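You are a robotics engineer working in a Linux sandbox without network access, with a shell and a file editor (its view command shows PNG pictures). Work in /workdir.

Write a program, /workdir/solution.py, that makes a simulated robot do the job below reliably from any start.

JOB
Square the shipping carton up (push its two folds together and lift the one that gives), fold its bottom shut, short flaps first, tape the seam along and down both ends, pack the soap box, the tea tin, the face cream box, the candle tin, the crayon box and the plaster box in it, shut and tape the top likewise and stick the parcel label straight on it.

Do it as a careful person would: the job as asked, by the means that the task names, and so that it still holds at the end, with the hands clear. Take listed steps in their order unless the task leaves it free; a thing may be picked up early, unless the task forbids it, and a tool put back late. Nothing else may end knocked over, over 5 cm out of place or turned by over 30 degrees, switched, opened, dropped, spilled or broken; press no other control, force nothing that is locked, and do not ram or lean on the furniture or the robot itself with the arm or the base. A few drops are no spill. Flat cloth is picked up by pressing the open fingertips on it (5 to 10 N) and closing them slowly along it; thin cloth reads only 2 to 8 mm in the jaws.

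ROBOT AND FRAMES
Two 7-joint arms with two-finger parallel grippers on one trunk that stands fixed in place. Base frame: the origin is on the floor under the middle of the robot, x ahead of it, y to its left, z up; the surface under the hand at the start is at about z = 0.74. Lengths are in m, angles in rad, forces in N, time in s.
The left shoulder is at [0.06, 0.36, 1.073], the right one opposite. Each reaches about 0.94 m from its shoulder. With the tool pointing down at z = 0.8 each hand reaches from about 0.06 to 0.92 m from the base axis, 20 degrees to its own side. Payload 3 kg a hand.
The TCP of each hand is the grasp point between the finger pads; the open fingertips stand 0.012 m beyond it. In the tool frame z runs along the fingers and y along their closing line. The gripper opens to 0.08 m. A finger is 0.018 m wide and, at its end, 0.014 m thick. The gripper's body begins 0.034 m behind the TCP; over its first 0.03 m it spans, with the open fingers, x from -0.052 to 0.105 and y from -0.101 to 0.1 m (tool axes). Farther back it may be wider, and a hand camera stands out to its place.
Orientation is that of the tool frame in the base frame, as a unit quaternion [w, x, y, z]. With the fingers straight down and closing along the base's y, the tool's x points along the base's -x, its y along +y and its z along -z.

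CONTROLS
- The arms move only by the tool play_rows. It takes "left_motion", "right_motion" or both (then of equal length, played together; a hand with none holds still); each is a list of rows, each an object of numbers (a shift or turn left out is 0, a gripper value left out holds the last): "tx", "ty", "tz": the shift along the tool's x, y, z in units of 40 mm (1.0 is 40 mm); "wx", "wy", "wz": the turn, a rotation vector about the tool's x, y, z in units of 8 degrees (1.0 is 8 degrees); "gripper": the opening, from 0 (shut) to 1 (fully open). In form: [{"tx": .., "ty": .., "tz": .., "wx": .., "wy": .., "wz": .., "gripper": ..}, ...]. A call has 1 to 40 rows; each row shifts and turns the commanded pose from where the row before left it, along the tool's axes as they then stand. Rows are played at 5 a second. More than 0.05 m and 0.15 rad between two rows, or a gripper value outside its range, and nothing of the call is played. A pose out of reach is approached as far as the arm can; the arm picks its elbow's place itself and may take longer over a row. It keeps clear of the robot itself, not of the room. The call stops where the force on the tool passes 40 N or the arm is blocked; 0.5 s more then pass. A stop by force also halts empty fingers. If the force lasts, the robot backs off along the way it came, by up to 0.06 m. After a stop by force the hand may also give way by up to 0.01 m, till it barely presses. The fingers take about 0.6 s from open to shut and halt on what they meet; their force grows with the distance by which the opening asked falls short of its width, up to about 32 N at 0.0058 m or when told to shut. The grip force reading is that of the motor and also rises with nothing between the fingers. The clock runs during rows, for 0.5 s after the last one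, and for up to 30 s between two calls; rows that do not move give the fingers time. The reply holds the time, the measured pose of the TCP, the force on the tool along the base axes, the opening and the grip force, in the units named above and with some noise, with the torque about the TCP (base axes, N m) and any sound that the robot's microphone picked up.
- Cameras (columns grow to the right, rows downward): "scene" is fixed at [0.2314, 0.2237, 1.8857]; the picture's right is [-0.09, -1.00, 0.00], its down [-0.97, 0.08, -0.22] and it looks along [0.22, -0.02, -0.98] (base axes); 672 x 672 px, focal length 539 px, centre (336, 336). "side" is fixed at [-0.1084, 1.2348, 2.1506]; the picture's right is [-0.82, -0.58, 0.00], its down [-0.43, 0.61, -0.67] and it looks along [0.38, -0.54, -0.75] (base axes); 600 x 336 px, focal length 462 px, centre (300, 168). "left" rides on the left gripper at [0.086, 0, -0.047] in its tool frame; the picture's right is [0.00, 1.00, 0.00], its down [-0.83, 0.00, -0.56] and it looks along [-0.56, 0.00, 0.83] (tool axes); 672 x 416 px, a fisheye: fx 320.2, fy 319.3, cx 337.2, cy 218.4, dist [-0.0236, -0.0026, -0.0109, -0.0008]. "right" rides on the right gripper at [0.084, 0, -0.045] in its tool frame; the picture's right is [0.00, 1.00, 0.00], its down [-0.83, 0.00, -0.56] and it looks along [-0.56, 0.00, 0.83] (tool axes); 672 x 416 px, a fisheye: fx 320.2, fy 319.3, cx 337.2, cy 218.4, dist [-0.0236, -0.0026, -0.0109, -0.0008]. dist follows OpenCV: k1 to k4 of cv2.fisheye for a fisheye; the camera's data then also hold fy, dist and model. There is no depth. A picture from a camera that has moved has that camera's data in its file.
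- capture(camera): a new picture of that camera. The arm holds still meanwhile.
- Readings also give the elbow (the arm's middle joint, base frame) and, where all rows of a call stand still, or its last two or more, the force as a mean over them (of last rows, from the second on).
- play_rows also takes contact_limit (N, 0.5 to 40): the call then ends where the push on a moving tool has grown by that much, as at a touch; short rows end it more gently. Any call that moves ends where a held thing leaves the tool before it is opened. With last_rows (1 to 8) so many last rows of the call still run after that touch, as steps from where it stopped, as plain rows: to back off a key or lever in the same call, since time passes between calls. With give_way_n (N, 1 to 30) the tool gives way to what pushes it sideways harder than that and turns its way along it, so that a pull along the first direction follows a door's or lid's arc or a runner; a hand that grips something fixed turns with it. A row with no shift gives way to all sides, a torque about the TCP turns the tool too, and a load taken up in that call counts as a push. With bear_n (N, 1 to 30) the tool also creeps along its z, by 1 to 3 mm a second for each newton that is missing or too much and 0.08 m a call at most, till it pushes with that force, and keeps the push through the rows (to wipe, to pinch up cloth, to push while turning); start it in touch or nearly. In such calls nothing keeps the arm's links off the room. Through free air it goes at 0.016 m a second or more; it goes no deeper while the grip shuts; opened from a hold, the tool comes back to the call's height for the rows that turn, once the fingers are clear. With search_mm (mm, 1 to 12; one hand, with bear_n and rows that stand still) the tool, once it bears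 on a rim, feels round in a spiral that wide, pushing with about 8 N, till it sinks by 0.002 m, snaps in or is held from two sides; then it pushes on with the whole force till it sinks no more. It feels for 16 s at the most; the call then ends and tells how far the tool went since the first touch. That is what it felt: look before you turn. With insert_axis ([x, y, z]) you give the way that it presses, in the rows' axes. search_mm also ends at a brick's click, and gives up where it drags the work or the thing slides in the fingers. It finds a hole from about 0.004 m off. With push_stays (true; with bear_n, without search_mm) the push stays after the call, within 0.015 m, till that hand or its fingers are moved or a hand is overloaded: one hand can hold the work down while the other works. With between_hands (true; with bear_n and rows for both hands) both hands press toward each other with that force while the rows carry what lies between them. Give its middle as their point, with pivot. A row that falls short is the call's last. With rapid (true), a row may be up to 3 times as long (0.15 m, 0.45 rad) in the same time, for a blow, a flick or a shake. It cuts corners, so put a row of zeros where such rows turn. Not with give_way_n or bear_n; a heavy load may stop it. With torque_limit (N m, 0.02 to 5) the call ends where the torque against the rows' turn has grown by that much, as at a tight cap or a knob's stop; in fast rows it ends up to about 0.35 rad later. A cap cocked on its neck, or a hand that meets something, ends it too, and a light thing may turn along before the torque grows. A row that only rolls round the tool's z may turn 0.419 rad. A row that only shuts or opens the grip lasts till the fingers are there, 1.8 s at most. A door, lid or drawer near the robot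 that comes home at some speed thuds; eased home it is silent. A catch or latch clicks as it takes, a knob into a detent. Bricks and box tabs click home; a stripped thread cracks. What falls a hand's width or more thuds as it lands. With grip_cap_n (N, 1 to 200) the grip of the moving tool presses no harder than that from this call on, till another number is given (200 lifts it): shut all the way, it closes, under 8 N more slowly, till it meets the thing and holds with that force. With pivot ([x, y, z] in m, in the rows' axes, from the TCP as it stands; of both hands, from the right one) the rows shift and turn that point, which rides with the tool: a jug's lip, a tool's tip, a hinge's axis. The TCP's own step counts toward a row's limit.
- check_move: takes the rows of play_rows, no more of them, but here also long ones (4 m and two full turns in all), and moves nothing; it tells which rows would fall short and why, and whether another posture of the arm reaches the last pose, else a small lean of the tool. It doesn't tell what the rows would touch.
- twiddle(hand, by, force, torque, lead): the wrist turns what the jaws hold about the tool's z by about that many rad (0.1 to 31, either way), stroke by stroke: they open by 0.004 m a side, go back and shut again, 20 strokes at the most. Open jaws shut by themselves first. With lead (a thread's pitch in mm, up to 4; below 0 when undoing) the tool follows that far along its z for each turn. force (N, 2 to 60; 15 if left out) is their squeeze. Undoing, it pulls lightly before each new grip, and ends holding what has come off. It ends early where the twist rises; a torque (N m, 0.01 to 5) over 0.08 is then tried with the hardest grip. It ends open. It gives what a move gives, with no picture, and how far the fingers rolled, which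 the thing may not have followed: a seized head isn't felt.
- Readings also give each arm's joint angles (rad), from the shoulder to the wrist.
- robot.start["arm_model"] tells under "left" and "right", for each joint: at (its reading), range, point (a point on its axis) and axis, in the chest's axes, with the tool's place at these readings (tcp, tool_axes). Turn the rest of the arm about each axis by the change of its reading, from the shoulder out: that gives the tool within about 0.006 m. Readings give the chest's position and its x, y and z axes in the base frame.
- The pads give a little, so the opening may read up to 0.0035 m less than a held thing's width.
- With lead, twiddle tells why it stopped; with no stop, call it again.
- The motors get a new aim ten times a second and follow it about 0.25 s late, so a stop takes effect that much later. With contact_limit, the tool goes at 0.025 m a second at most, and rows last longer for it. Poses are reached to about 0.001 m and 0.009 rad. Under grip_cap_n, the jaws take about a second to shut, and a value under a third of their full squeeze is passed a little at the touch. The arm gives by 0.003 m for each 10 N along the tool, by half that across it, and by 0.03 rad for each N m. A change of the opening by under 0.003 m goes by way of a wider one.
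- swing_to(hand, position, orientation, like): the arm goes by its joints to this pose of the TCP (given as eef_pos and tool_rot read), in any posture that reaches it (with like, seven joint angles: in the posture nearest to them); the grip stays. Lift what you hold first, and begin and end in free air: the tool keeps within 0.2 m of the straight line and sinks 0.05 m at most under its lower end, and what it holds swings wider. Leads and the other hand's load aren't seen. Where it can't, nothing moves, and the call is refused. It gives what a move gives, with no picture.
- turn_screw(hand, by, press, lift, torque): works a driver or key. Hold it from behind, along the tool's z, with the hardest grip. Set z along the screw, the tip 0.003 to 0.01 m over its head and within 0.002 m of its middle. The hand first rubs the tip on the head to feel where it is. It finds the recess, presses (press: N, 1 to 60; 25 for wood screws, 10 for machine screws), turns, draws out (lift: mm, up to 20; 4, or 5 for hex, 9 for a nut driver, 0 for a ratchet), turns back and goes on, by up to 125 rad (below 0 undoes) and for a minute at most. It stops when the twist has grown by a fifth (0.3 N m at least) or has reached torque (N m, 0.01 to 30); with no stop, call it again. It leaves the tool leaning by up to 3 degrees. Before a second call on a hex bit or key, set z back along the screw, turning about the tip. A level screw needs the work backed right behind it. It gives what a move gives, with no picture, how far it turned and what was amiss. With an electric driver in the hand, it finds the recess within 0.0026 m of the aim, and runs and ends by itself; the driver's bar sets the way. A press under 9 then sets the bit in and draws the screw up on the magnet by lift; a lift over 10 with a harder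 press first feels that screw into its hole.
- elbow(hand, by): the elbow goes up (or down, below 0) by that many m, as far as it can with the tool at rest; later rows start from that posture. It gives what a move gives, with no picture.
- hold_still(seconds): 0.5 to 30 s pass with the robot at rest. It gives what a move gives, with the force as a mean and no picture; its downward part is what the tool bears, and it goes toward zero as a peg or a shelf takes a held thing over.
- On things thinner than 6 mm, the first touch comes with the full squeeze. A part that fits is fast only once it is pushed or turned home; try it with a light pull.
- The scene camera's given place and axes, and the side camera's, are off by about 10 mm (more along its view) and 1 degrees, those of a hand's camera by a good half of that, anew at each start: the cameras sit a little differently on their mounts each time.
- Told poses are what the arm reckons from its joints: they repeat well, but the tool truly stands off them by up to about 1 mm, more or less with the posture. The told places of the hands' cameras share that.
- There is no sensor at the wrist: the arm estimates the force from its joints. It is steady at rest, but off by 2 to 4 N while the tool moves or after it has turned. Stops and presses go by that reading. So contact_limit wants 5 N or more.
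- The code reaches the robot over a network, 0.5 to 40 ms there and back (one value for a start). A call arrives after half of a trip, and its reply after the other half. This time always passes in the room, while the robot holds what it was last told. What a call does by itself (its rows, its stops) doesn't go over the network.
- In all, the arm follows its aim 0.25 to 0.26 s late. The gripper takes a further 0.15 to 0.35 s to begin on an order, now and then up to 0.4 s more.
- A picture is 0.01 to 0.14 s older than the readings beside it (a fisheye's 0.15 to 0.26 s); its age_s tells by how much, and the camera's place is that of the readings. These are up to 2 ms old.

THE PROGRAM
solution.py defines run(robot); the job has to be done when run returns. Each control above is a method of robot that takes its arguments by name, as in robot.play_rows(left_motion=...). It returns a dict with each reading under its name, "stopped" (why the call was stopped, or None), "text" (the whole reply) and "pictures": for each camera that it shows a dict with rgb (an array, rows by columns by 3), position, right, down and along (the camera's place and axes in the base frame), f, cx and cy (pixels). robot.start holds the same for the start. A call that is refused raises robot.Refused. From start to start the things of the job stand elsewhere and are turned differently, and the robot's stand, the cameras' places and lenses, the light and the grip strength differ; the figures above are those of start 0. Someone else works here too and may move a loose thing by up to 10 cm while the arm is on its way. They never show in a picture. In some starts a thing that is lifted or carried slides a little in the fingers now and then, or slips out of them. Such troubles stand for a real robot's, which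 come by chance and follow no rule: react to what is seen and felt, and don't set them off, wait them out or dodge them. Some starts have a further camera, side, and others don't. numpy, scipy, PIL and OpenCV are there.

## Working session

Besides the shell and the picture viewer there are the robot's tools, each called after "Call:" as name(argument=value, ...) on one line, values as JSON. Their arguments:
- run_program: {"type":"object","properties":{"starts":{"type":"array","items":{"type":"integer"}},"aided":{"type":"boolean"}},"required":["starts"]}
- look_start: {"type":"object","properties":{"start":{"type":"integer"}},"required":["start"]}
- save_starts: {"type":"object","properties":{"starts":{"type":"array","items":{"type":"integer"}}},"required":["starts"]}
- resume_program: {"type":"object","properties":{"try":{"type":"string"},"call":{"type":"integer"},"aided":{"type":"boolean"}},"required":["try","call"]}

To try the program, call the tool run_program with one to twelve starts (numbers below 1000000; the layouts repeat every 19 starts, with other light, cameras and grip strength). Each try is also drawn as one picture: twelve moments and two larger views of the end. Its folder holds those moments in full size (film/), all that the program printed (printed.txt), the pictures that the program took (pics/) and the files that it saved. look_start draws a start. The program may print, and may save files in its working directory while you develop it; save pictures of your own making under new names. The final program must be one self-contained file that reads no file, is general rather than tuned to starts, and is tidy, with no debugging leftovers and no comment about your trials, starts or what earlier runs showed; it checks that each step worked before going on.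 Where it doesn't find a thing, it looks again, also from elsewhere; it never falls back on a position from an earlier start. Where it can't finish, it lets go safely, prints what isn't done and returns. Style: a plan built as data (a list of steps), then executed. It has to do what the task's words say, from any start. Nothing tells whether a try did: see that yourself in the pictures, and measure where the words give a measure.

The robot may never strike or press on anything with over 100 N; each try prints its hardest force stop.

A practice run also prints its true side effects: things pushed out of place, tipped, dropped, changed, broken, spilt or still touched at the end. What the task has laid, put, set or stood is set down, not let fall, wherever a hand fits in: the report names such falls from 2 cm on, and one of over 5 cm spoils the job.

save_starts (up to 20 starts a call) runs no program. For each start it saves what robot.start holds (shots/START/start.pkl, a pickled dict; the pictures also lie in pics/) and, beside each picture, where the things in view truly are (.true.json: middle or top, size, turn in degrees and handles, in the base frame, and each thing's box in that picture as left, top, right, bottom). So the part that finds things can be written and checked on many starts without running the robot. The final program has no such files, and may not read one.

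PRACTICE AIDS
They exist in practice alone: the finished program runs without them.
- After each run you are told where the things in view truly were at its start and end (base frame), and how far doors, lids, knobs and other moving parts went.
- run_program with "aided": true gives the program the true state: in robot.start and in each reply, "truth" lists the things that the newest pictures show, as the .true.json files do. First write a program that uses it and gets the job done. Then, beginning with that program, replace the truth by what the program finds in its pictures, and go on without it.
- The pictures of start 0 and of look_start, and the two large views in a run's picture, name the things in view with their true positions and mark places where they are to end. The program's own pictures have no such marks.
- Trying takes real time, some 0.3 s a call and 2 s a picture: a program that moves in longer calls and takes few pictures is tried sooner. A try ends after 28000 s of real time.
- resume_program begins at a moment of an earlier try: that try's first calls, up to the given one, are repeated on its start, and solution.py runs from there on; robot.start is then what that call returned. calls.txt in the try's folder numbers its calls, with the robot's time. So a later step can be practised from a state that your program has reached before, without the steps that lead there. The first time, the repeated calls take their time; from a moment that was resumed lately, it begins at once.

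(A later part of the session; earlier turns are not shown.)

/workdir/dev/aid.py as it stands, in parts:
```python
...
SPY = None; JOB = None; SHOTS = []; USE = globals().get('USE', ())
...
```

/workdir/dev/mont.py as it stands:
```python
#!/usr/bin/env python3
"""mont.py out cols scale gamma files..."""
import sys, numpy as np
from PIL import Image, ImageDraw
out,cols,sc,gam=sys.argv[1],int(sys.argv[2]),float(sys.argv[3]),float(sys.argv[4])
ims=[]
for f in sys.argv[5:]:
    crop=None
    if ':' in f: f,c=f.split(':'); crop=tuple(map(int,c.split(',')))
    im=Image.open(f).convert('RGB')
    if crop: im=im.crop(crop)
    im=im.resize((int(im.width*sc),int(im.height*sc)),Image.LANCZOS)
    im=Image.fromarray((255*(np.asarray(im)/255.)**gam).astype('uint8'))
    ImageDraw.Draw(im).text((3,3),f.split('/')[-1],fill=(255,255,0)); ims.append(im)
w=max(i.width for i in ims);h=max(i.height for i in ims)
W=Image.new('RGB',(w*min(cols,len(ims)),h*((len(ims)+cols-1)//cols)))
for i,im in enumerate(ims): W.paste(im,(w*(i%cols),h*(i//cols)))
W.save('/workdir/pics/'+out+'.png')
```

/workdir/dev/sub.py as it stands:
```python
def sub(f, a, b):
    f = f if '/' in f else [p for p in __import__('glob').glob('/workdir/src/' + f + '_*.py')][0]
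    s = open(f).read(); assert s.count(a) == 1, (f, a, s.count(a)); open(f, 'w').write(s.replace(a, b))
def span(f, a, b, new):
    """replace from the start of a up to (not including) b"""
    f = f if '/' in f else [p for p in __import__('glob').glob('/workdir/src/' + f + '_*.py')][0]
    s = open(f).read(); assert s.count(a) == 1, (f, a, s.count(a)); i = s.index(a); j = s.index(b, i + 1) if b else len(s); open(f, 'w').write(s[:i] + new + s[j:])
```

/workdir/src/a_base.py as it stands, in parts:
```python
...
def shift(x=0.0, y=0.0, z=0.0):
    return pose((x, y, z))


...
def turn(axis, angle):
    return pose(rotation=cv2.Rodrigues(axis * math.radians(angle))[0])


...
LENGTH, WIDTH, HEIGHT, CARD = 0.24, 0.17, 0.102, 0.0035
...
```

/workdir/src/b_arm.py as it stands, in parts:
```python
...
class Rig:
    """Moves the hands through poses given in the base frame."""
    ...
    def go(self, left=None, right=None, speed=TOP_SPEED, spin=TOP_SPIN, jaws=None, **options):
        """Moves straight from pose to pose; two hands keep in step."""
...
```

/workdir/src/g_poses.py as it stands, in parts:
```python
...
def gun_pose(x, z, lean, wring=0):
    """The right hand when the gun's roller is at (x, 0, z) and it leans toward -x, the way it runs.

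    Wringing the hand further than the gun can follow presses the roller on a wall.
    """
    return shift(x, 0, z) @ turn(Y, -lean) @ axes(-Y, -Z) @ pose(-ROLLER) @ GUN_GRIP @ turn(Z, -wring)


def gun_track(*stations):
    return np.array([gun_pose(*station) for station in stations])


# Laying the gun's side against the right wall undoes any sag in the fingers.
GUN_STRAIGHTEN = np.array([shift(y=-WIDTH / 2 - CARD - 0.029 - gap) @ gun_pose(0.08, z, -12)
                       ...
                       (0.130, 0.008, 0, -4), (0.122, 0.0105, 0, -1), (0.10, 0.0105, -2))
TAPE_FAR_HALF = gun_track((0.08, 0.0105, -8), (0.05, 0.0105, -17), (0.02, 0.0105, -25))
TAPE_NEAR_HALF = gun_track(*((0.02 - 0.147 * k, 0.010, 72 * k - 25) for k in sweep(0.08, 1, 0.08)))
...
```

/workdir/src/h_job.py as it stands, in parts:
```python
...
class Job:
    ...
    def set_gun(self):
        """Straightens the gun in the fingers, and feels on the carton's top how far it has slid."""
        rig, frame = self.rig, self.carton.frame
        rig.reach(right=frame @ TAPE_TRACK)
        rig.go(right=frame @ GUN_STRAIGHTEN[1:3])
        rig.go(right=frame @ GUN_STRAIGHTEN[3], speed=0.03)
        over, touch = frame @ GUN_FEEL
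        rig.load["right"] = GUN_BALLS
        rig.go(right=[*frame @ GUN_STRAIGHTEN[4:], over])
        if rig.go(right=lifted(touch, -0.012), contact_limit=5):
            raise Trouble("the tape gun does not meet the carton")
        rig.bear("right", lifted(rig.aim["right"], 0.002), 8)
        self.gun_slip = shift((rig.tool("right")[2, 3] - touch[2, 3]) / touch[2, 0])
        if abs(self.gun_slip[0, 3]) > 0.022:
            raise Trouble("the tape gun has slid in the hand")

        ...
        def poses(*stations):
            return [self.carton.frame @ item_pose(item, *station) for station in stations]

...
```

View /workdir/runs/058_start5/film.png

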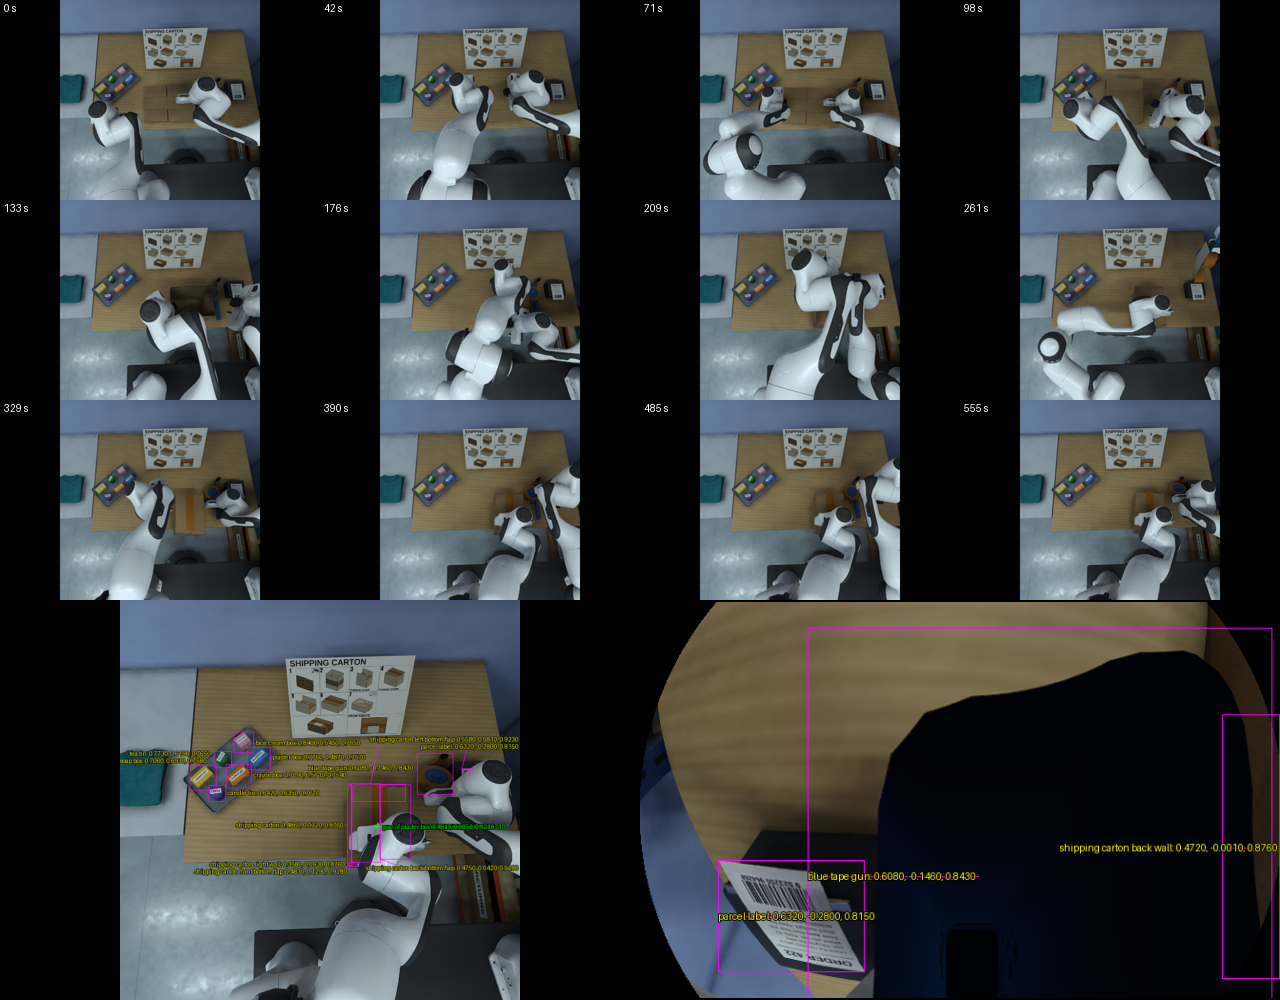

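```bash
cd /workdir; cat > /tmp/e.py <<'E'
exec(open('/workdir/dev/sub.py').read())
span('g', "# Laying the gun's side", "TAPE_FAR_HALF =", '''# Swinging the gun's side against the right wall undoes any sag in the fingers.
GUN_STRAIGHTEN = np.array([shift(y=-WIDTH / 2 - CARD - 0.029 - gap) @ gun_pose(0.08, z, -12) @ turn(Y, -swing)
                           for gap, z, swing in ((0.015, 0.03, 36), (0.015, -0.025, 36), (0.008, -0.025, 4),
                                                 (-0.001, -0.025, 0), (0.012, -0.025, 0), (0.012, 0.05, 0))])
GUN_FEEL = gun_track((0.1, 0.05, -5), (0.1, 0.0135, -5))
TAPE_APPROACH = gun_track((0.1, 0.035, -5), (0.150, 0.035, -22), (0.146, -0.03, -29), (0.142, -0.053, -34))
TAPE_CLIMB = gun_track((0.134, -0.053, -35, -6), (0.134, -0.015, -30, -7), (0.134, -0.002, -12, -6),
                       (0.132, 0.009, 0, -2), (0.126, 0.017, 0), (0.116, 0.018, 0), (0.114, 0.0105, 0),
                       (0.10, 0.0105, -2))
''')
sub('h', "rig.go(right=frame @ GUN_STRAIGHTEN[1:3])", "rig.go(right=frame @ GUN_STRAIGHTEN[1:3], spin=20)")
E
python3 /tmp/e.py; cat dev/sub.py; sed -n 125,145p src/g_poses.py; cat dev/dryall; F=8 L=12 timeout 500 dev/dryall 0 2 3 4 6 7 8 12 17 18 2>&1 | tail -40
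```

```text
def sub(f, a, b):
    f = f if '/' in f else [p for p in __import__('glob').glob('/workdir/src/' + f + '_*.py')][0]
    s = open(f).read(); assert s.count(a) == 1, (f, a, s.count(a)); open(f, 'w').write(s.replace(a, b))
def span(f, a, b, new):
    """replace from the start of a up to (not including) b"""
    f = f if '/' in f else [p for p in __import__('glob').glob('/workdir/src/' + f + '_*.py')][0]
    s = open(f).read(); assert s.count(a) == 1, (f, a, s.count(a)); i = s.index(a); j = s.index(b, i + 1) if b else len(s); open(f, 'w').write(s[:i] + new + s[j:])
    return np.array([gun_pose(*station) for station in stations])


# Swinging the gun's side against the right wall undoes any sag in the fingers.
GUN_STRAIGHTEN = np.array([shift(y=-WIDTH / 2 - CARD - 0.029 - gap) @ gun_pose(0.08, z, -12) @ turn(Y, -swing)
                           for gap, z, swing in ((0.015, 0.03, 36), (0.015, -0.025, 36), (0.008, -0.025, 4),
                                                 (-0.001, -0.025, 0), (0.012, -0.025, 0), (0.012, 0.05, 0))])
GUN_FEEL = gun_track((0.1, 0.05, -5), (0.1, 0.0135, -5))
TAPE_APPROACH = gun_track((0.1, 0.035, -5), (0.150, 0.035, -22), (0.146, -0.03, -29), (0.142, -0.053, -34))
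TAPE_CLIMB = gun_track((0.134, -0.053, -35, -6), (0.134, -0.015, -30, -7), (0.134, -0.002, -12, -6),
                       (0.132, 0.009, 0, -2), (0.126, 0.017, 0), (0.116, 0.018, 0), (0.114, 0.0105, 0),
                       (0.10, 0.0105, -2))
TAPE_FAR_HALF = gun_track((0.08, 0.0105, -8), (0.05, 0.0105, -17), (0.02, 0.0105, -25))
TAPE_NEAR_HALF = gun_track(*((0.02 - 0.147 * k, 0.010, 72 * k - 25) for k in sweep(0.08, 1, 0.08)))
TAPE_DESCENT = gun_track((-0.134, 0.003, 49), (-0.137, -0.008, 53, 1), (-0.136, -0.018, 55, 4), (-0.135, -0.034, 55, 9),
                         (-0.135, -0.056, 55, 13))
TAPE_CUT = gun_track((-0.135, -0.056, 45, 13), (-0.138, -0.053, 37, 13), (-0.140, -0.050, 32, 13))
TAPE_CUT_HARDER = gun_track((-0.137, -0.050, 27, 15), (-0.133, -0.054, 22, 15), (-0.128, -0.060, 22, 15))
TAPE_LEAVE = gun_track((-0.16, -0.05, 32, 9), (-0.165, 0.04, 22, 6))
TAPE_TRACK = np.concatenate([GUN_STRAIGHTEN, GUN_FEEL, TAPE_APPROACH, TAPE_CLIMB, TAPE_FAR_HALF, TAPE_NEAR_HALF,
                             TAPE_DESCENT, TAPE_CUT, TAPE_LEAVE])
#!/bin/bash
export OMP_NUM_THREADS=1; cd /workdir; A=(); B=(); k=0
for s in "$@"; do if [ $((k%2)) = 0 ]; then A+=($s); else B+=($s); fi; k=$((k+1)); done
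python3 dev/dry.py ${A[@]} > /tmp/w/o1 2>&1 & python3 dev/dry.py ${B[@]} > /tmp/w/o2 2>&1; wait; cat /tmp/w/o1 /tmp/w/o2 | cut -c1-200
0 8 take the tape gun t=12 swings=0 cpu=0.1 {'r table': (-0.051, 7, 447)}  (0.376,0.144,14)
0 11 put the tape gun back t=14 swings=0 cpu=0.2 {'r table': (-0.069, 7, 518, 122)}  (0.376,0.144,14)
0 total t=80 swings=3 calls=52 edge 0.25 work (0.376,0.144,14)
3 8 take the tape gun t=11 swings=0 cpu=0.1 {'r table': (-0.051, 7, 447)}  (0.564,0.034,-8)
3 11 put the tape gun back t=7 swings=0 cpu=0.1 {'r table': (-0.069, 7, 518, 122)}  (0.564,0.034,-8)
3 total t=68 swings=1 calls=42 edge 0.45 work (0.564,0.034,-8)
6 8 take the tape gun t=10 swings=1 cpu=0.4 {'r table': (-0.051, 7, 447)}  (0.418,0.152,10)
6 11 put the tape gun back t=7 swings=0 cpu=0.1 {'r table': (-0.069, 7, 518, 122)}  (0.418,0.152,10)
6 total t=63 swings=1 calls=36 edge 0.3 work (0.418,0.152,10)
8 8 take the tape gun t=7 swings=0 cpu=0.1 {'r table': (-0.051, 7, 447)}  (0.436,0.139,8)
8 11 put the tape gun back t=12 swings=2 cpu=0.6 {'r table': (-0.069, 7, 517, 455)}  (0.436,0.139,8)
8 total t=64 swings=2 calls=37 edge 0.35 work (0.436,0.139,8)
17 8 take the tape gun t=7 swings=0 cpu=0.0 {'r table': (-0.051, 7, 447)}  (0.564,0.034,-8)
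17 11 put the tape gun back t=7 swings=0 cpu=0.1 {'r table': (-0.069, 7, 518, 122)}  (0.564,0.034,-8)
17 total t=60 swings=0 calls=34 edge 0.45 work (0.564,0.034,-8)
2 8 take the tape gun t=7 swings=0 cpu=0.1 {'r table': (-0.051, 7, 447)}  (0.541,0.016,-6)
2 11 put the tape gun back t=7 swings=0 cpu=0.1 {'r table': (-0.069, 7, 518, 122), 'r feeder': (-0.006, 7, 518, 122)}  (0.541,0.016,-6)
2 total t=61 swings=0 calls=34 edge 0.4 work (0.541,0.016,-6)
4 8 take the tape gun t=7 swings=0 cpu=0.1 {'r table': (-0.051, 7, 447)}  (0.564,0.034,-8)
4 11 put the tape gun back t=7 swings=0 cpu=0.1 {'r table': (-0.069, 7, 518, 122)}  (0.564,0.034,-8)
4 total t=61 swings=0 calls=34 edge 0.45 work (0.564,0.034,-8)
7 8 take the tape gun t=7 swings=0 cpu=0.1 {'r table': (-0.051, 7, 447)}  (0.418,0.134,10)
7 11 put the tape gun back t=7 swings=0 cpu=0.1 {'r table': (-0.069, 7, 518, 122)}  (0.418,0.134,10)
7 total t=64 swings=1 calls=37 edge 0.35 work (0.410,0.140,11)
12 8 take the tape gun t=7 swings=0 cpu=0.1 {'r table': (-0.051, 7, 447)}  (0.502,0.082,0)
12 11 put the tape gun back t=7 swings=0 cpu=0.1 {'r table': (-0.069, 7, 518, 122)}  (0.502,0.082,0)
12 total t=60 swings=0 calls=34 edge 0.4 work (0.494,0.090,1)
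18 8 take the tape gun t=7 swings=0 cpu=0.3 {'r table': (-0.051, 7, 447)}  (0.393,0.133,12)
18 11 put the tape gun back t=12 swings=2 cpu=3.7 {'r table': (-0.069, 7, 518, 122)}  (0.393,0.133,12)
18 total t=69 swings=4 calls=41 edge 0.26 work (0.384,0.139,13)
```

```bash
cd /workdir; sed -n 1,14p /tmp/x.py; dev/res "056_2:8:12 056_5:8:12 056_11:9:12"
```

```text
def start_tape(self):
    rig, frame = self.rig, self.carton.frame
    rig.reach(right=frame @ TAPE_TRACK)
    rig.go(right=frame @ TAPE_APPROACH, speed=0.1)
    rows = steps(rig.aim['right'], list(frame @ TAPE_CLIMB), 0.04, 25)
    for k in range(0, len(rows), 3):
        rig.play({'right': rows[k:k + 3]}); roller(self)
    rig.bear("right", frame @ TAPE_TOUCH, 10); roller(self)
    felt = shift(rig.aim["right"][2, 3] - (frame @ TAPE_TOUCH)[2, 3] + 0.003)
    rig.go(right=frame @ TAPE_FAR_HALF @ felt, speed=.07); roller(self)
def roller(self):
    rig = self.rig; e = SPY.truth.get('blue tape gun'); c = true_carton(SPY.truth); f = c.frame if c.frame[0, 0] > 0 else c.frame @ turn(Z, 180)
    if not e: return print('      no gun truth; miss', np.round(apart(rig.tool('right'), rig.aim['right']), 3))
    h, m = vec(*e['handles'][0]), vec(*e['centre']); g0 = rig.tool('right') @ inv(GUN_GRIP); a = g0[:3, :3] @ vec(.094, .017, 0)
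056_start2 call 99
056_start5 call 117
056_start11 call 133
2258 solution.py
```

Call:
resume_program(try="056_start11", call=133, aided=true)

```text
start 11: the program ran to its end; ended at 349 s after 61 calls; force stops 0; side effects: parcel back bottom is still touched; parcel front bottom is still touched; picture: runs/061_start11/film.png
truly, at the start (base frame, m): shipping carton middle [0.617, 0.268, 0.742], turned -90.0 degrees; soap box middle [0.74, 0.682, 0.758], turned -112.0 degrees; shipping carton inside top [0.573, 0.267, 0.828], turned -90.0 degrees; tea tin middle [0.698, 0.591, 0.765], turned -95.0 degrees; face cream box middle [0.656, 0.5, 0.765], turned -119.0 degrees; candle tin middle [0.662, 0.718, 0.761], turned -150.0 degrees; crayon box middle [0.62, 0.627, 0.754], turned -117.0 degrees; plaster box middle [0.578, 0.536, 0.757], turned -111.0 degrees; parcel label middle [0.598, -0.27, 0.815], turned -105.0 degrees; blue tape gun middle [0.578, -0.095, 0.769], turned -2.0 degrees; shipping carton right bottom flap middle [0.529, 0.062, 0.745], turned to -0.0 degrees (shut 90.0, open 0.0); shipping carton back bottom flap middle [0.525, 0.097, 0.752], turned to 0.0 degrees (shut 90.0, open 0.0); shipping carton back wall middle [0.618, 0.098, 0.752], turned to 178.0 degrees (shut 90.0, open 0.0); shipping carton back top flap middle [0.712, 0.098, 0.752], turned to 0.0 degrees (shut 90.0, open 0.0); shipping carton front bottom flap middle [0.523, 0.267, 0.742], turned to 0.0 degrees (shut 90.0, open 0.0); label feeder middle [0.623, -0.277, 0.777], turned -105.0 degrees
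truly, at the end (base frame, m): shipping carton middle [0.473, 0.167, 0.876], turned -173.0 degrees; soap box middle [0.74, 0.682, 0.758], turned -112.0 degrees; shipping carton inside top [0.483, 0.081, 0.921], turned -173.0 degrees; tea tin middle [0.698, 0.591, 0.765], turned -95.0 degrees; face cream box middle [0.656, 0.5, 0.765], turned -119.0 degrees; candle tin middle [0.662, 0.718, 0.761], turned -150.0 degrees; crayon box middle [0.62, 0.627, 0.754], turned -117.0 degrees; plaster box middle [0.578, 0.536, 0.757], turned -111.0 degrees; parcel label middle [0.598, -0.27, 0.815], turned -105.0 degrees; shipping carton right bottom flap middle [0.403, 0.07, 0.923], turned to 89.7 degrees (shut 90.0, open 0.0); shipping carton front bottom flap middle [0.478, 0.124, 0.929], turned to 87.5 degrees (shut 90.0, open 0.0); shipping carton back bottom flap middle [0.483, 0.037, 0.929], turned to 88.0 degrees (shut 90.0, open 0.0); shipping carton right wall middle [0.36, 0.066, 0.876], turned to 88.3 degrees (shut 90.0, open 0.0); shipping carton back wall middle [0.488, -0.006, 0.876], turned to 91.7 degrees (shut 90.0, open 0.0); shipping carton left bottom flap middle [0.559, 0.091, 0.923], turned to 89.7 degrees (shut 90.0, open 0.0); shipping carton left wall middle [0.602, 0.095, 0.876], turned to 88.3 degrees (shut 90.0, open 0.0)
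truly, parts that move: shipping carton right bottom flap turns from 90 (shut) to 0 (open) degrees: -0 at the start, -0 to 90 on the way, 89.7 at the end; shipping carton back bottom flap turns from 90 (shut) to 0 (open) degrees: 0 at the start, 0 to 90.3 on the way, 88 at the end; shipping carton back wall turns from 90 (shut) to 0 (open) degrees: 178 at the start, 91.7 to 178 on the way, 91.7 at the end; shipping carton back top flap turns from 90 (shut) to 0 (open) degrees: 0 at the start, 0 to 0 on the way, 0 at the end; shipping carton front bottom flap turns from 90 (shut) to 0 (open) degrees: 0 at the start, 0 to 90.3 on the way, 87.5 at the end; shipping carton right wall turns from 90 (shut) to 0 (open) degrees: 88.3 at the start, 88.3 to 88.3 on the way, 88.3 at the end; shipping carton left bottom flap turns from 90 (shut) to 0 (open) degrees: 90 at the start, 89.6 to 90 on the way, 89.7 at the end; shipping carton right top flap turns from 90 (shut) to 0 (open) degrees: -0 at the start, -0 to -0 on the way, -0 at the end
trouble 9 #140 start_tape:1823>set_gun:1812 stopped in row 6 (right hand): the held thing left the tool; the comma
trouble 8 #156 take_gun:1782>reach:478 the right arm finds no clear way
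trouble 8 #168 take_gun:1782>reach:478 the right arm finds no clear way
trouble 8 #180 take_gun:1782>reach:478 the right arm finds no clear way
trouble 8 #192 take_gun:1782>reach:478 the right arm finds no clear way
flaws [] left 5
```

```bash
cd /workdir; dev/lg 061 9 12 | head -60
```

```text
--- 061_start11
== 9 start the tape on the bottom's far end (call 133,cpu 0,07:44)
WAY right .34 swings 1 [ .3 .3 .2 2.3 -.1 .5 .6] [-1.9 -1. 1.6 1.6 1.9 2. 1.5]
 #134 play4 t=260.2 R(.523,-.111,1.013) F(-2,-0,-7) o21.9 M.2 | C=472,168,876,-173,90 bluet@r=29,-0,-19,17,25 
 #135 swin t=262.8 R(.551,-.117,1.357) F(-4,-3,-7) o21.9 M-.2 | bluet@r=27,0,-20,17,28 
 #136 swin t=265.5 R(.644,-.019,1.312) F(-0,-6,-6) o21.9 M.2 | 
 #137 play4 t=266.8 R(.643,-.019,1.142) F(2,-4,-4) o21.9 M.2 | 
 #138 play10 t=269.3 R(.643,-.013,1.087) F(2,-7,-6) o21.9 M.2 | bluet@r=32,0,-5,17,1 
 #139 play2 t=270.4 R(.642,-.004,1.087) F(2,-10,-6) o21.9 M.1 | bluet@r=31,0,-1,17,-6 
 #140 play6 t=272.2 R(.631,.072,1.169) F(4,-4,-1) o.0 | bbf=88 fbf=87 heard: thud STOP stopped in row 6 (right hand): the held thing left the tool; the commanded pose is now the measured one
TROUBLE start_tape:1823>set_gun:1812
Trouble in the step 'start the tape on the bottom's far end': stopped in row 6 (right hand): the held thing left the tool; the commanded pose is now the measured one
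 #142 play1 t=273.2 R(.632,.070,1.169) F(3,-5,-1) o14.0 | 
 #143 play1 t=273.9 R(.632,.070,1.169) F(3,-5,-1) o14.0 | 
```

```bash
cd /workdir; dev/lg 061 8 12 | sed -n 12,34p; ls runs/061_start11/pics | head; grep -h "@" runs/0{4,5}*/log.txt | wc -l; sed -n 138,143p runs/061_start11/calls.txt | cut -c1-300
```

```text
Trouble in the step 'start the tape on the bottom's far end': stopped in row 6 (right hand): the held thing left the tool; the commanded pose is now the measured one
 #142 play1 t=273.2 R(.632,.070,1.169) F(3,-5,-1) o14.0 | 
 #143 play1 t=273.9 R(.632,.070,1.169) F(3,-5,-1) o14.0 | 
== 8 take the tape gun (call 148,cpu 7,07:46)
WAY right .07 swings 1 [-.6 -.3 .9 2.1 .7 1.2 -1.5] [-1.5 -.6 1.9 2.2 .8 .9 -0. ]
 #149 play4 t=284.4 R(.513,-.088,1.309) F(-0,-0,-1) o45.1 | 
 #150 swin t=287.1 R(.555,-.112,1.094) F(-0,2,-0) o45.1 | 
 #151 play4 t=288.4 R(.554,-.112,.924) F(-0,1,1) o45.1 | 
GUN False
 #154 play6 t=292.0 R(.398,-.196,1.093) F(-1,-0,-2) o45.1 | 
GUN (.794,.069,-140)
WAY right 2.14 swings 0
TROUBLE take_gun:1782>reach:478
Trouble in the step 'take the tape gun': the right arm finds no clear way
 #158 play1 t=295.0 R(.398,-.195,1.093) F(-0,0,-2) o55.0 | 
 #159 play1 t=295.7 R(.398,-.195,1.093) F(-0,0,-3) o55.0 | 
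== 8 take the tape gun (call 162,cpu 11,07:46)
WAY right .10 swings 2 [-.3 -.2 .7 2.1 .6 1.1 -1.5] [ .2 1. .5 1. -.5 1.3 -3.2]
 #163 play2 t=302.6 R(.516,-.087,1.199) F(0,-2,-1) o45.1 | 
 #164 swin t=305.3 R(.625,-.033,1.276) F(2,3,-1) o45.1 | 
 #165 swin t=307.6 R(.740,.024,.984) F(2,1,-1) o45.1 | 
 #166 play2 t=308.7 R(.740,.024,.924) F(2,-3,-1) o45.1 | 
GUN (.791,.068,-140)
172_scene.json
172_scene.png
179_right.json
179_right.png
185_right.json
185_right.png
188_right.json
188_right.png
189_scene.json
189_scene.png
211
138 269.3 s play_rows
139 270.4 s play_rows
140 272.2 s play_rows
141 272.2 s capture
142 273.2 s play_rows
143 273.9 s play_rows
```

```bash
cd /workdir; for r in 056_start11 060_start11 056_start5 058_start5 056_start2 053_start2 053_start4 056_start8; do echo "-- $r"; grep -E "@|left the tool" runs/$r/log.txt | sed -E 's/ F\([^)]*\)//g; s/ (fbf|bbf|C|ftf|btf|ltf|rtf|lw)=[-0-9,]*//g; s/0\././g; s/STOP.*left the.*/LEFT/; s/STOP.*/STOP/; s/heard.*//; s/\([^)]*,([^,)]*)\)/ \1/; s/bluet@r=//' | cut -c1-70 | awk '{printf "%s ;", $0} END{print ""}' | tr -s ' ' | cut -c1-1100; done
```

```text
-- 056_start11
 #130 play1 t=25.9 R .754 o21.9 M.2 | 40,-0,-15,18,-15 ; #133 play2 t=253.0 R .842 o31.5 | 30,0,-16,16,30 ; #134 play3 t=257.7 R .984 o21.9 M.5 | 27,-0,-21,17,30 ; #147 swin t=279.5 R 1.126 o23.0 M.3 | 30,2,-23,15,42 STOP ; #148 play1 t=28.9 R 1.165 o21.9 M.2 | 30,0,-21,17,41 ; #149 swin t=282.5 R 1.026 o.0 | bluet=516,24,960,99,177 LEFT ;Trouble in the step 'see that the bottom is shut': stopped (right hand ;
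-- 060_start11
 #134 play22 t=264.1 R 1.142 o21.9 M.3 | 27,-0,-21,18,31 ; #135 play4 t=265.5 R 1.090 o27.6 M1.2 | 34,9,-15,2,14 ; #136 play6 t=267.2 R 1.090 o28.5 M1.0 | 36,12,-11,-0,5 ; #137 play6 t=269.1 R 1.151 o21.9 M.2 | 34,-1,-11,17,5 ; #144 play29 t=284.2 R 1.137 o23.7 M-1.0 | 32,-4,-11,24,4 ; #145 play1 t=285.1 R 1.173 o21.9 M-.1 | 30,0,-10,17,5 ; #149 swin t=293.5 R .924 o22.1 M-.4 | 25,0,-21,17,27 ; #151 play3 t=299.5 R .764 o21.9 M-.1 | 31,1,-6,17,-5 STOP ; #169 play1 t=335.6 R .755 o21.9 M-.0 | 41,0,-14,17,-14 ; #170 play3 t=337.4 R .865 o21.9 M.3 | 39,0,-21,17,-6 ; #176 play6 t=355.3 R 1.087 o21.9 M.0 | 41,-0,-13,17,-16 ; #186 play29 t=374.4 R 1.132 o23.7 M-1.0 | 39,-4,-14,23,-15 ; #187 play5 t=375.9 R 1.101 o32.2 | 31,-14,-15,41,-15 ; #188 play2 t=376.8 L .975 o59.8 | 30,0,-16,18,-14 ; #208 swin t=412.9 R 1.147 o21.9 M-.4 | 27,0,-19,18,-5 ; #211 play3 t=421.1 R .756 o21.9 M.0 | 28,-0,-16,17,-13 ;
-- 056_start5
 #128 play1 t=247.1 R .754 o21.8 M-.2 | 40,1,-15,17,-15 ; #151 play13 t=293.7 R 1.011 o23.7 M1.6 | 40,4,-13,10,-19 ; #153 play2 t=296.8 R 1.067 o25.2 M1.9 | 39,7,-13,7,-19 ; #154 play2 t=297.7 R 1.073 o26.0 M1.8 | 39,8,-12,4,-21 ; #156 play7 t=30.6 R 1.161 o22.3 M.2 | 42,2,-16,15,-16 ; #159 play2 t=314.0 R .757 o22.1 M-.3 | 43,1,-18,17,-13 ; #200 play1 t=378.5 R .754 o21.8 M.2 | 42,0,-15,16,-14 ; #203 play2 t=381.3 R .845 o21.8 M.3 | 32,0,-9,18,19 ; #205 swin t=388.9 R .994 o.0 | LEFT ;Trouble in the step 'start the tape on the bottom's far end': stopped ;
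-- 058_start5
 #128 play1 t=246.9 R .754 o21.8 M.4 | 41,0,-15,17,-15 ; #145 play5 t=286.4 R 1.131 o21.8 M-.0 | 36,-0,-15,18,-17 STOP ; #156 play13 t=306.1 R 1.019 o23.9 M-1.8 | 37,-4,-14,25,-18 ; #157 play8 t=308.2 R 1.069 o26.2 M-2.1 | 34,-8,-14,31,-17 ; #159 play2 t=31.1 R 1.076 o28.3 M-2.2 | 35,-11,-14,34,-18 ; #161 play7 t=312.9 R 1.165 o21.8 M-.1 | 40,-0,-15,17,-17 ; #217 play3 t=40.9 R .864 o21.8 M.3 | 30,0,-19,17,19 ; #220 play3 t=414.3 R .764 o21.8 M.0 | 35,-0,-5,16,-3 STOP ; #239 play1 t=45.5 R .754 o21.8 M.1 | 41,0,-15,17,-15 ; #283 play1 t=546.5 R .758 o21.8 M.0 | 41,-0,-11,16,-11 ; #284 play3 t=547.7 R .868 o21.8 M.2 | 30,-0,-18,16,24 ;
-- 056_start2
 #105 play1 t=201.6 R .755 o21.9 M.1 | 40,-0,-14,17,-14 ; #108 play2 t=204.4 R .845 o21.9 M.3 | 37,0,-22,17,-3 ; #113 play27 t=219.7 R 1.135 o24.9 M-.5 | 35,-6,-21,26,-4 ; #114 play1 t=22.5 R 1.175 o21.9 M.0 | 33,0,-20,17,-4 ; #117 play2 t=229.3 R .755 o21.9 M-.1 | 36,0,-14,17,-13 ; #131 play2 t=25.5 R .845 o21.9 M.4 | 36,-0,-21,17,-4 ; #136 play27 t=265.8 R 1.135 o24.6 M-.5 | 35,-5,-20,26,-6 ; #137 play1 t=266.6 R 1.174 o21.9 M.0 | 32,1,-20,17,-5 ; #140 play2 t=275.5 R .755 o21.9 M-.1 | 35,-0,-14,17,-14 ; #151 play1 t=292.2 R .789 o21.9 M-.2 | 40,-0,20,17,20 ; #156 play1 t=298.8 R .754 o21.9 M.2 | 39,0,-15,17,-15 ; #159 play2 t=30.8 R .842 o21.9 M.1 | 37,-0,-21,17,-6 ; #164 play27 t=315.2 R 1.135 o24.6 M-.4 | 35,-5,-21,26,-6 ; #165 play1 t=316.1 R 1.139 o21.9 M.1 | 34,-0,-20,18,-6 ; #170 play16 t=323.9 L .974 o79.5 | 34,2,-21,15,-7 ; #175 play20 t=331.9 R 1.096 o21.9 M.3 | 36,1,-19,18,-5 ; #176 play14 t=335.1 R 1.012 o25.5 M1.1 | 35,7,-19,6,-7 ; #178 play2 t=338.2 R 1.070 o27.0 M1.0 | 35,9,-19,3,-8 ; #179 play2 t=339.1 R 1.075 o28.8 M1.2 | 36,12,-18,-1,-10 ; #181 play7 t=341.7 R 1.1
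-- 053_start2
 #123 play1 t=219.0 R .754 o21.9 M-.1 | 40,0,-15,17,-15 ; #126 play2 t=221.1 R .844 o21.9 M.3 | 38,0,-22,18,-6 ; #139 play20 t=249.5 R 1.094 o21.9 M.2 | 37,0,-18,18,-9 ; #141 play11 t=253.3 R 1.011 o25.8 M1.1 | 36,7,-16,5,-11 ; #143 play5 t=256.9 R 1.162 o22.2 M.0 | 34,1,-18,17,-9 ; #145 play20 t=262.5 R .830 o21.9 M-.0 | 32,0,-20,17,-4 ; #146 play2 t=266.0 R .755 o21.9 M.0 | 35,-0,-15,18,-14 ; #185 play1 t=317.0 R .789 o21.9 M.3 | 43,0,20,16,20 ; #190 play1 t=323.6 R .755 o21.9 M-.2 | 42,1,-15,18,-14 ; #193 play2 t=326.4 R .845 o21.9 M.3 | 41,-0,-22,17,-6 ; #202 play2 t=354.4 R .755 o21.9 M-.3 | 41,-0,-16,17,-14 ; #216 play2 t=374.7 R .844 o21.9 M.0 | 40,0,-22,17,-6 ; #225 play2 t=401.8 R .756 o21.9 M.1 | 41,0,-16,17,-13 ; #236 play1 t=418.6 R .789 o21.9 M.0 | 43,-0,20,17,21 ; #241 play1 t=425.2 R .754 o21.9 M-.1 | 43,-0,-15,18,-15 ; #244 play2 t=427.3 R .844 o21.9 M.3 | 41,1,-21,17,-7 ; #259 play11 t=462.7 R 1.008 o26.1 M1.2 | 38,8,-18,5,-12 ; #261 play5 t=466.3 R 1.161 o22.2 M.2 | 36,1,-19,17,-9 ; #263 play20 t=472.0 R .830 o21.9 M.3 | 35,-0,-20,17,-6 ; #264 play2 t=475.5 R .755 o
-- 053_start4
 #104 play1 t=194.8 R .753 o21.9 M-.0 | 43,1,-16,17,-16 ; #122 play11 t=232.3 R 1.015 o23.0 M-1.0 | 45,-2,-12,22,-18 ; #125 play2 t=236.7 R 1.077 o22.1 M.4 | 44,1,-13,16,-18 STOP ; #179 play1 t=31.4 R .754 o21.9 M.3 | 43,-0,-15,17,-15 ;
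-- 056_start8
 #107 play1 t=204.4 R .754 o21.8 M-.2 | 39,0,-15,18,-15 ; #111 play1 t=207.9 R .884 o21.8 M.4 | 39,-0,-16,17,-12 ; #117 play27 t=222.1 R 1.135 o21.8 M.9 | 36,-0,-17,17,-12 ; #129 play14 t=242.5 R 1.011 o24.8 M2.4 | 37,5,-16,8,-13 ; #131 play5 t=246.2 R 1.162 o21.8 M1.1 | 37,-0,-17,17,-12 ; #134 swin t=252.0 R .869 o21.8 M.2 | 37,0,-13,18,-16 ; #203 play1 t=357.6 L .764 o47.7 | soapb@l=-9,1,7 ; #205 play16 t=36.6 L 1.010 o.0 | soapb=488,499,781,104,90 LEFT ;Trouble in the step 'pack the soap box': stopped in row 8 (left hand): ;
```

```bash
cd /workdir; for r in 056_start11 056_start5 056_start2 053_start2 056_start8; do echo $r $(grep -B1 "^HANDLE" runs/$r/log.txt | grep -oE "^ +#[0-9]+|HANDLE.*" | tr -d '\n'); ls runs/$r/pics | grep right.png | tr '\n' ' ' | sed 's/_right.png//g'; echo; done; grep -A8 "def handle_share" bak/src_0700/d_find.py
```

```text
056_start11 #131HANDLE 0.43 #140HANDLE 0.45
000 004 009 013 018 026 037 047 072 089 107 122 145 151 159 171 189 194 200 206 211 
056_start5 #129HANDLE 0.55 #133HANDLE 0.54 #201HANDLE 0.50
000 004 009 013 018 022 032 042 067 084 102 115 141 147 156 161 199 206 220 225 234 247 252 256 259 265 270 273 276 282 287 290 293 299 304 307 310 
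056_start2 #106HANDLE 0.47 #110HANDLE 0.73 #129HANDLE 0.48 #133HANDLE 0.72 #157HANDLE 0.48 #161HANDLE 0.71 #221HANDLE 0.47 #238HANDLE 0.46
000 004 009 013 018 022 027 037 058 078 093 103 121 124 130 134 147 150 156 160 173 176 187 191 222 229 247 250 256 265 268 274 
053_start2 #124HANDLE 0.48 #128HANDLE 0.71 #191HANDLE 0.48 #195HANDLE 0.71 #214HANDLE 0.48 #218HANDLE 0.71 #242HANDLE 0.49 #246HANDLE 0.69
000 004 009 013 018 022 027 037 049 059 080 100 114 124 141 145 150 155 181 185 192 209 213 223 228 239 243 248 252 264 268 278 283 314 318 328 339 349 358 370 382 406 430 457 477 500 515 521 527 
056_start8 #108HANDLE 0.72 #114HANDLE 0.74
000 004 009 013 018 022 027 037 062 079 090 100 122 126 131 138 168 173 187 198 209 217 226 244 264 281 
def handle_share(view):
    """How much of the picture the held gun's blue or shaded handle fills; less, once it has slid."""
    shaded = cv2.blur(view.light, (5, 5)).max(-1) < math.log(20)
    return np.maximum(view.masks["blue"], shaded)[:, 80:-80].mean()


def item_edges(item):
    a, b, height = vec(*item.size) * (0.5, 0.5, 1)
    foot = disc(vec(0, 0, 0), a) if item.round else oblong(-a, -b, a, b)
```

```bash
cd /workdir; for r in 056_start11 056_start5 056_start2 056_start8; do echo $r $(grep -n capture runs/$r/calls.txt | awk -F'[: ]' '{print NR":"$2}' | tr '\n' ' ' | cut -c150-420); ls runs/$r/pics/*.png | grep -v /000 | xargs -n1 basename | awk '{print NR":"$1}' | sed 's/.png//; s/_\(.\).*/\1/' | tr '\n' ' ' | cut -c170-480; done
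```

```text
056_start11 7:145 28:157 29:162 30:163 31:168 32:169 33:174 34:175 35:179 36:180
:145r 24:151r 25:159r 26:171r 27:176s 28:189r 29:194r 30:195s 31:200r 32:201s 33:206r 34:207s 35:211r 36:212s 
056_start5 :168 28:169 29:170 30:175 31:176 32:189 33:194 34:202 35:206 36:214 37:219 38:222 39:225 40:226 41:231 42:236 43:239 44:242 45:243 46:248 47:253 48:256 49:259 50:260 51:265 52:270 53:273 54:276 55:277
:141r 24:147r 25:156r 26:161r 27:198l 28:199r 29:200s 30:205l 31:206r 32:220r 33:225r 34:234r 35:239s 36:247r 37:252r 38:256r 39:259r 40:260s 41:265r 42:270r 43:273r 44:276r 45:277s 46:282r 47:287r 48:290r 49:293r 50:294s 51:299r 52:304r 53:307r 54:310r 55:311s 
056_start2 115 28:122 29:125 30:130 31:134 32:138 33:145 34:148 35:158 36:162 37:189 38:190 39:191 40:196 41:197 42:214 43:217 44:222 45:224 46:231 47:234 48:239 49:241
:121r 24:124r 25:130r 26:134r 27:139s 28:147r 29:150r 30:156r 31:160r 32:165s 33:173r 34:176r 35:187r 36:191r 37:221l 38:222r 39:223s 40:228l 41:229r 42:247r 43:250r 44:256r 45:258s 46:265r 47:268r 48:274r 49:276s 
056_start8 :141 28:142 29:145 30:146 31:158 32:159 33:168 34:169 35:178 36:179 37:186 38:187 39:194 40:195 41:198 42:202 43:206 44:211 45:212 46:217 47:223 48:226 49:230 50:231 51:234 52:240 53:242 54:246 55:247 56:250 57:253 58:257 59:258
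:122r 24:126r 25:131r 26:138r 27:167l 28:168r 29:172l 30:173r 31:186l 32:187r 33:197l 34:198r 35:208l 36:209r 37:216l 38:217r 39:225l 40:226r 41:229l 42:234l 43:238s 44:243l 45:244r 46:249l 47:256l 48:259s 49:263l 50:264r 51:267l 52:274l 53:276s 54:280l 55:281r 56:284l 57:288l 58:292l 59:293s 
```

```bash
cd /workdir; R=runs; python3 dev/mont.py m 4 0.42 0.6 $R/056_start11/pics/{151,159}_right.png $R/056_start5/pics/{156,161}_right.png $R/056_start2/pics/{130,134}_right.png $R/056_start8/pics/{131,138}_right.png
```

```text
(no output)
```

View /workdir/pics/m.png

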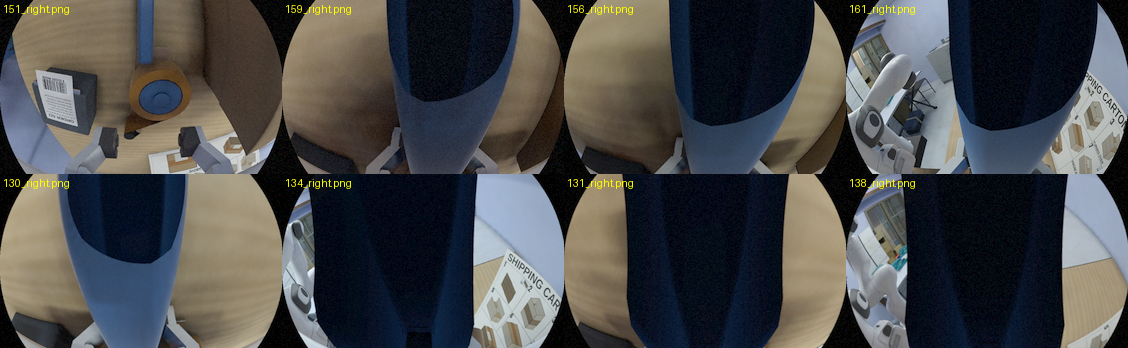

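```bash
cd /workdir; cat > /tmp/x2.py <<'E'
_play = Rig.play
def fine(self, poses, jaws=None, **o):
    if STEP == 9 and SPY.n >= 137 and SPY.n < 156 and not o and list(poses) == ['right']:
        for k in range(0, len(poses['right']), 2): _play(self, {'right': poses['right'][k:k + 2]}, jaws)
        return True
    return _play(self, poses, jaws, **o)
Rig.play = fine
TRIES = 1
E
dev/res "056_11:9:10" /tmp/x2.py
```

```text
056_start11 call 133
2266 solution.py
```

Call:
resume_program(try="056_start11", call=133, aided=true)

```text
start 11: the program ran to its end; ended at 328 s after 55 calls; force stops 0; side effects: tape gun is still touched; picture: runs/062_start11/film.png
truly, at the start (base frame, m): shipping carton middle [0.617, 0.268, 0.742], turned -90.0 degrees; soap box middle [0.74, 0.682, 0.758], turned -112.0 degrees; shipping carton inside top [0.573, 0.267, 0.828], turned -90.0 degrees; tea tin middle [0.698, 0.591, 0.765], turned -95.0 degrees; face cream box middle [0.656, 0.5, 0.765], turned -119.0 degrees; candle tin middle [0.662, 0.718, 0.761], turned -150.0 degrees; crayon box middle [0.62, 0.627, 0.754], turned -117.0 degrees; plaster box middle [0.578, 0.536, 0.757], turned -111.0 degrees; parcel label middle [0.598, -0.27, 0.815], turned -105.0 degrees; blue tape gun middle [0.578, -0.095, 0.769], turned -2.0 degrees; shipping carton right bottom flap middle [0.529, 0.062, 0.745], turned to -0.0 degrees (shut 90.0, open 0.0); shipping carton back bottom flap middle [0.525, 0.097, 0.752], turned to 0.0 degrees (shut 90.0, open 0.0); shipping carton back wall middle [0.618, 0.098, 0.752], turned to 178.0 degrees (shut 90.0, open 0.0); shipping carton back top flap middle [0.712, 0.098, 0.752], turned to 0.0 degrees (shut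 90.0, open 0.0); shipping carton front bottom flap middle [0.523, 0.267, 0.742], turned to 0.0 degrees (shut 90.0, open 0.0); label feeder middle [0.623, -0.277, 0.777], turned -105.0 degrees
truly, at the end (base frame, m): shipping carton middle [0.47, 0.172, 0.876], turned -173.0 degrees; soap box middle [0.74, 0.682, 0.758], turned -112.0 degrees; shipping carton inside top [0.481, 0.086, 0.921], turned -173.0 degrees; tea tin middle [0.698, 0.591, 0.765], turned -95.0 degrees; face cream box middle [0.656, 0.5, 0.765], turned -119.0 degrees; candle tin middle [0.662, 0.718, 0.761], turned -150.0 degrees; crayon box middle [0.62, 0.627, 0.754], turned -117.0 degrees; plaster box middle [0.578, 0.536, 0.757], turned -111.0 degrees; parcel label middle [0.598, -0.27, 0.815], turned -105.0 degrees; blue tape gun middle [0.311, 0.071, 1.115], turned 3.0 degrees; shipping carton front bottom flap middle [0.476, 0.129, 0.927], turned to 90.1 degrees (shut 90.0, open 0.0); shipping carton left bottom flap middle [0.556, 0.096, 0.923], turned to 89.9 degrees (shut 90.0, open 0.0); shipping carton right bottom flap middle [0.4, 0.075, 0.923], turned to 89.9 degrees (shut 90.0, open 0.0); shipping carton back bottom flap middle [0.481, 0.042, 0.927], turned to 89.7 degrees (shut 90.0, open 0.0); shipping carton right wall middle [0.357, 0.071, 0.876], turned to 88.3 degrees (shut 90.0, open 0.0); shipping carton left wall middle [0.599, 0.1, 0.876], turned to 88.3 degrees (shut 90.0, open 0.0)
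truly, parts that move: shipping carton right bottom flap turns from 90 (shut) to 0 (open) degrees: -0 at the start, -0 to 90 on the way, 89.9 at the end; shipping carton back bottom flap turns from 90 (shut) to 0 (open) degrees: 0 at the start, 0 to 90.3 on the way, 89.7 at the end; shipping carton back wall turns from 90 (shut) to 0 (open) degrees: 178 at the start, 91.7 to 178 on the way, 91.7 at the end; shipping carton back top flap turns from 90 (shut) to 0 (open) degrees: 0 at the start, 0 to 0 on the way, 0 at the end; shipping carton front bottom flap turns from 90 (shut) to 0 (open) degrees: 0 at the start, 0 to 90.3 on the way, 90.1 at the end; shipping carton right wall turns from 90 (shut) to 0 (open) degrees: 88.3 at the start, 88.3 to 88.3 on the way, 88.3 at the end; shipping carton left bottom flap turns from 90 (shut) to 0 (open) degrees: 90 at the start, 89.7 to 90 on the way, 89.9 at the end; shipping carton left wall turns from 90 (shut) to 0 (open) degrees: 88.3 at the start, 88.3 to 88.3 on the way, 88.3 at the end
flaws [] left 0
```

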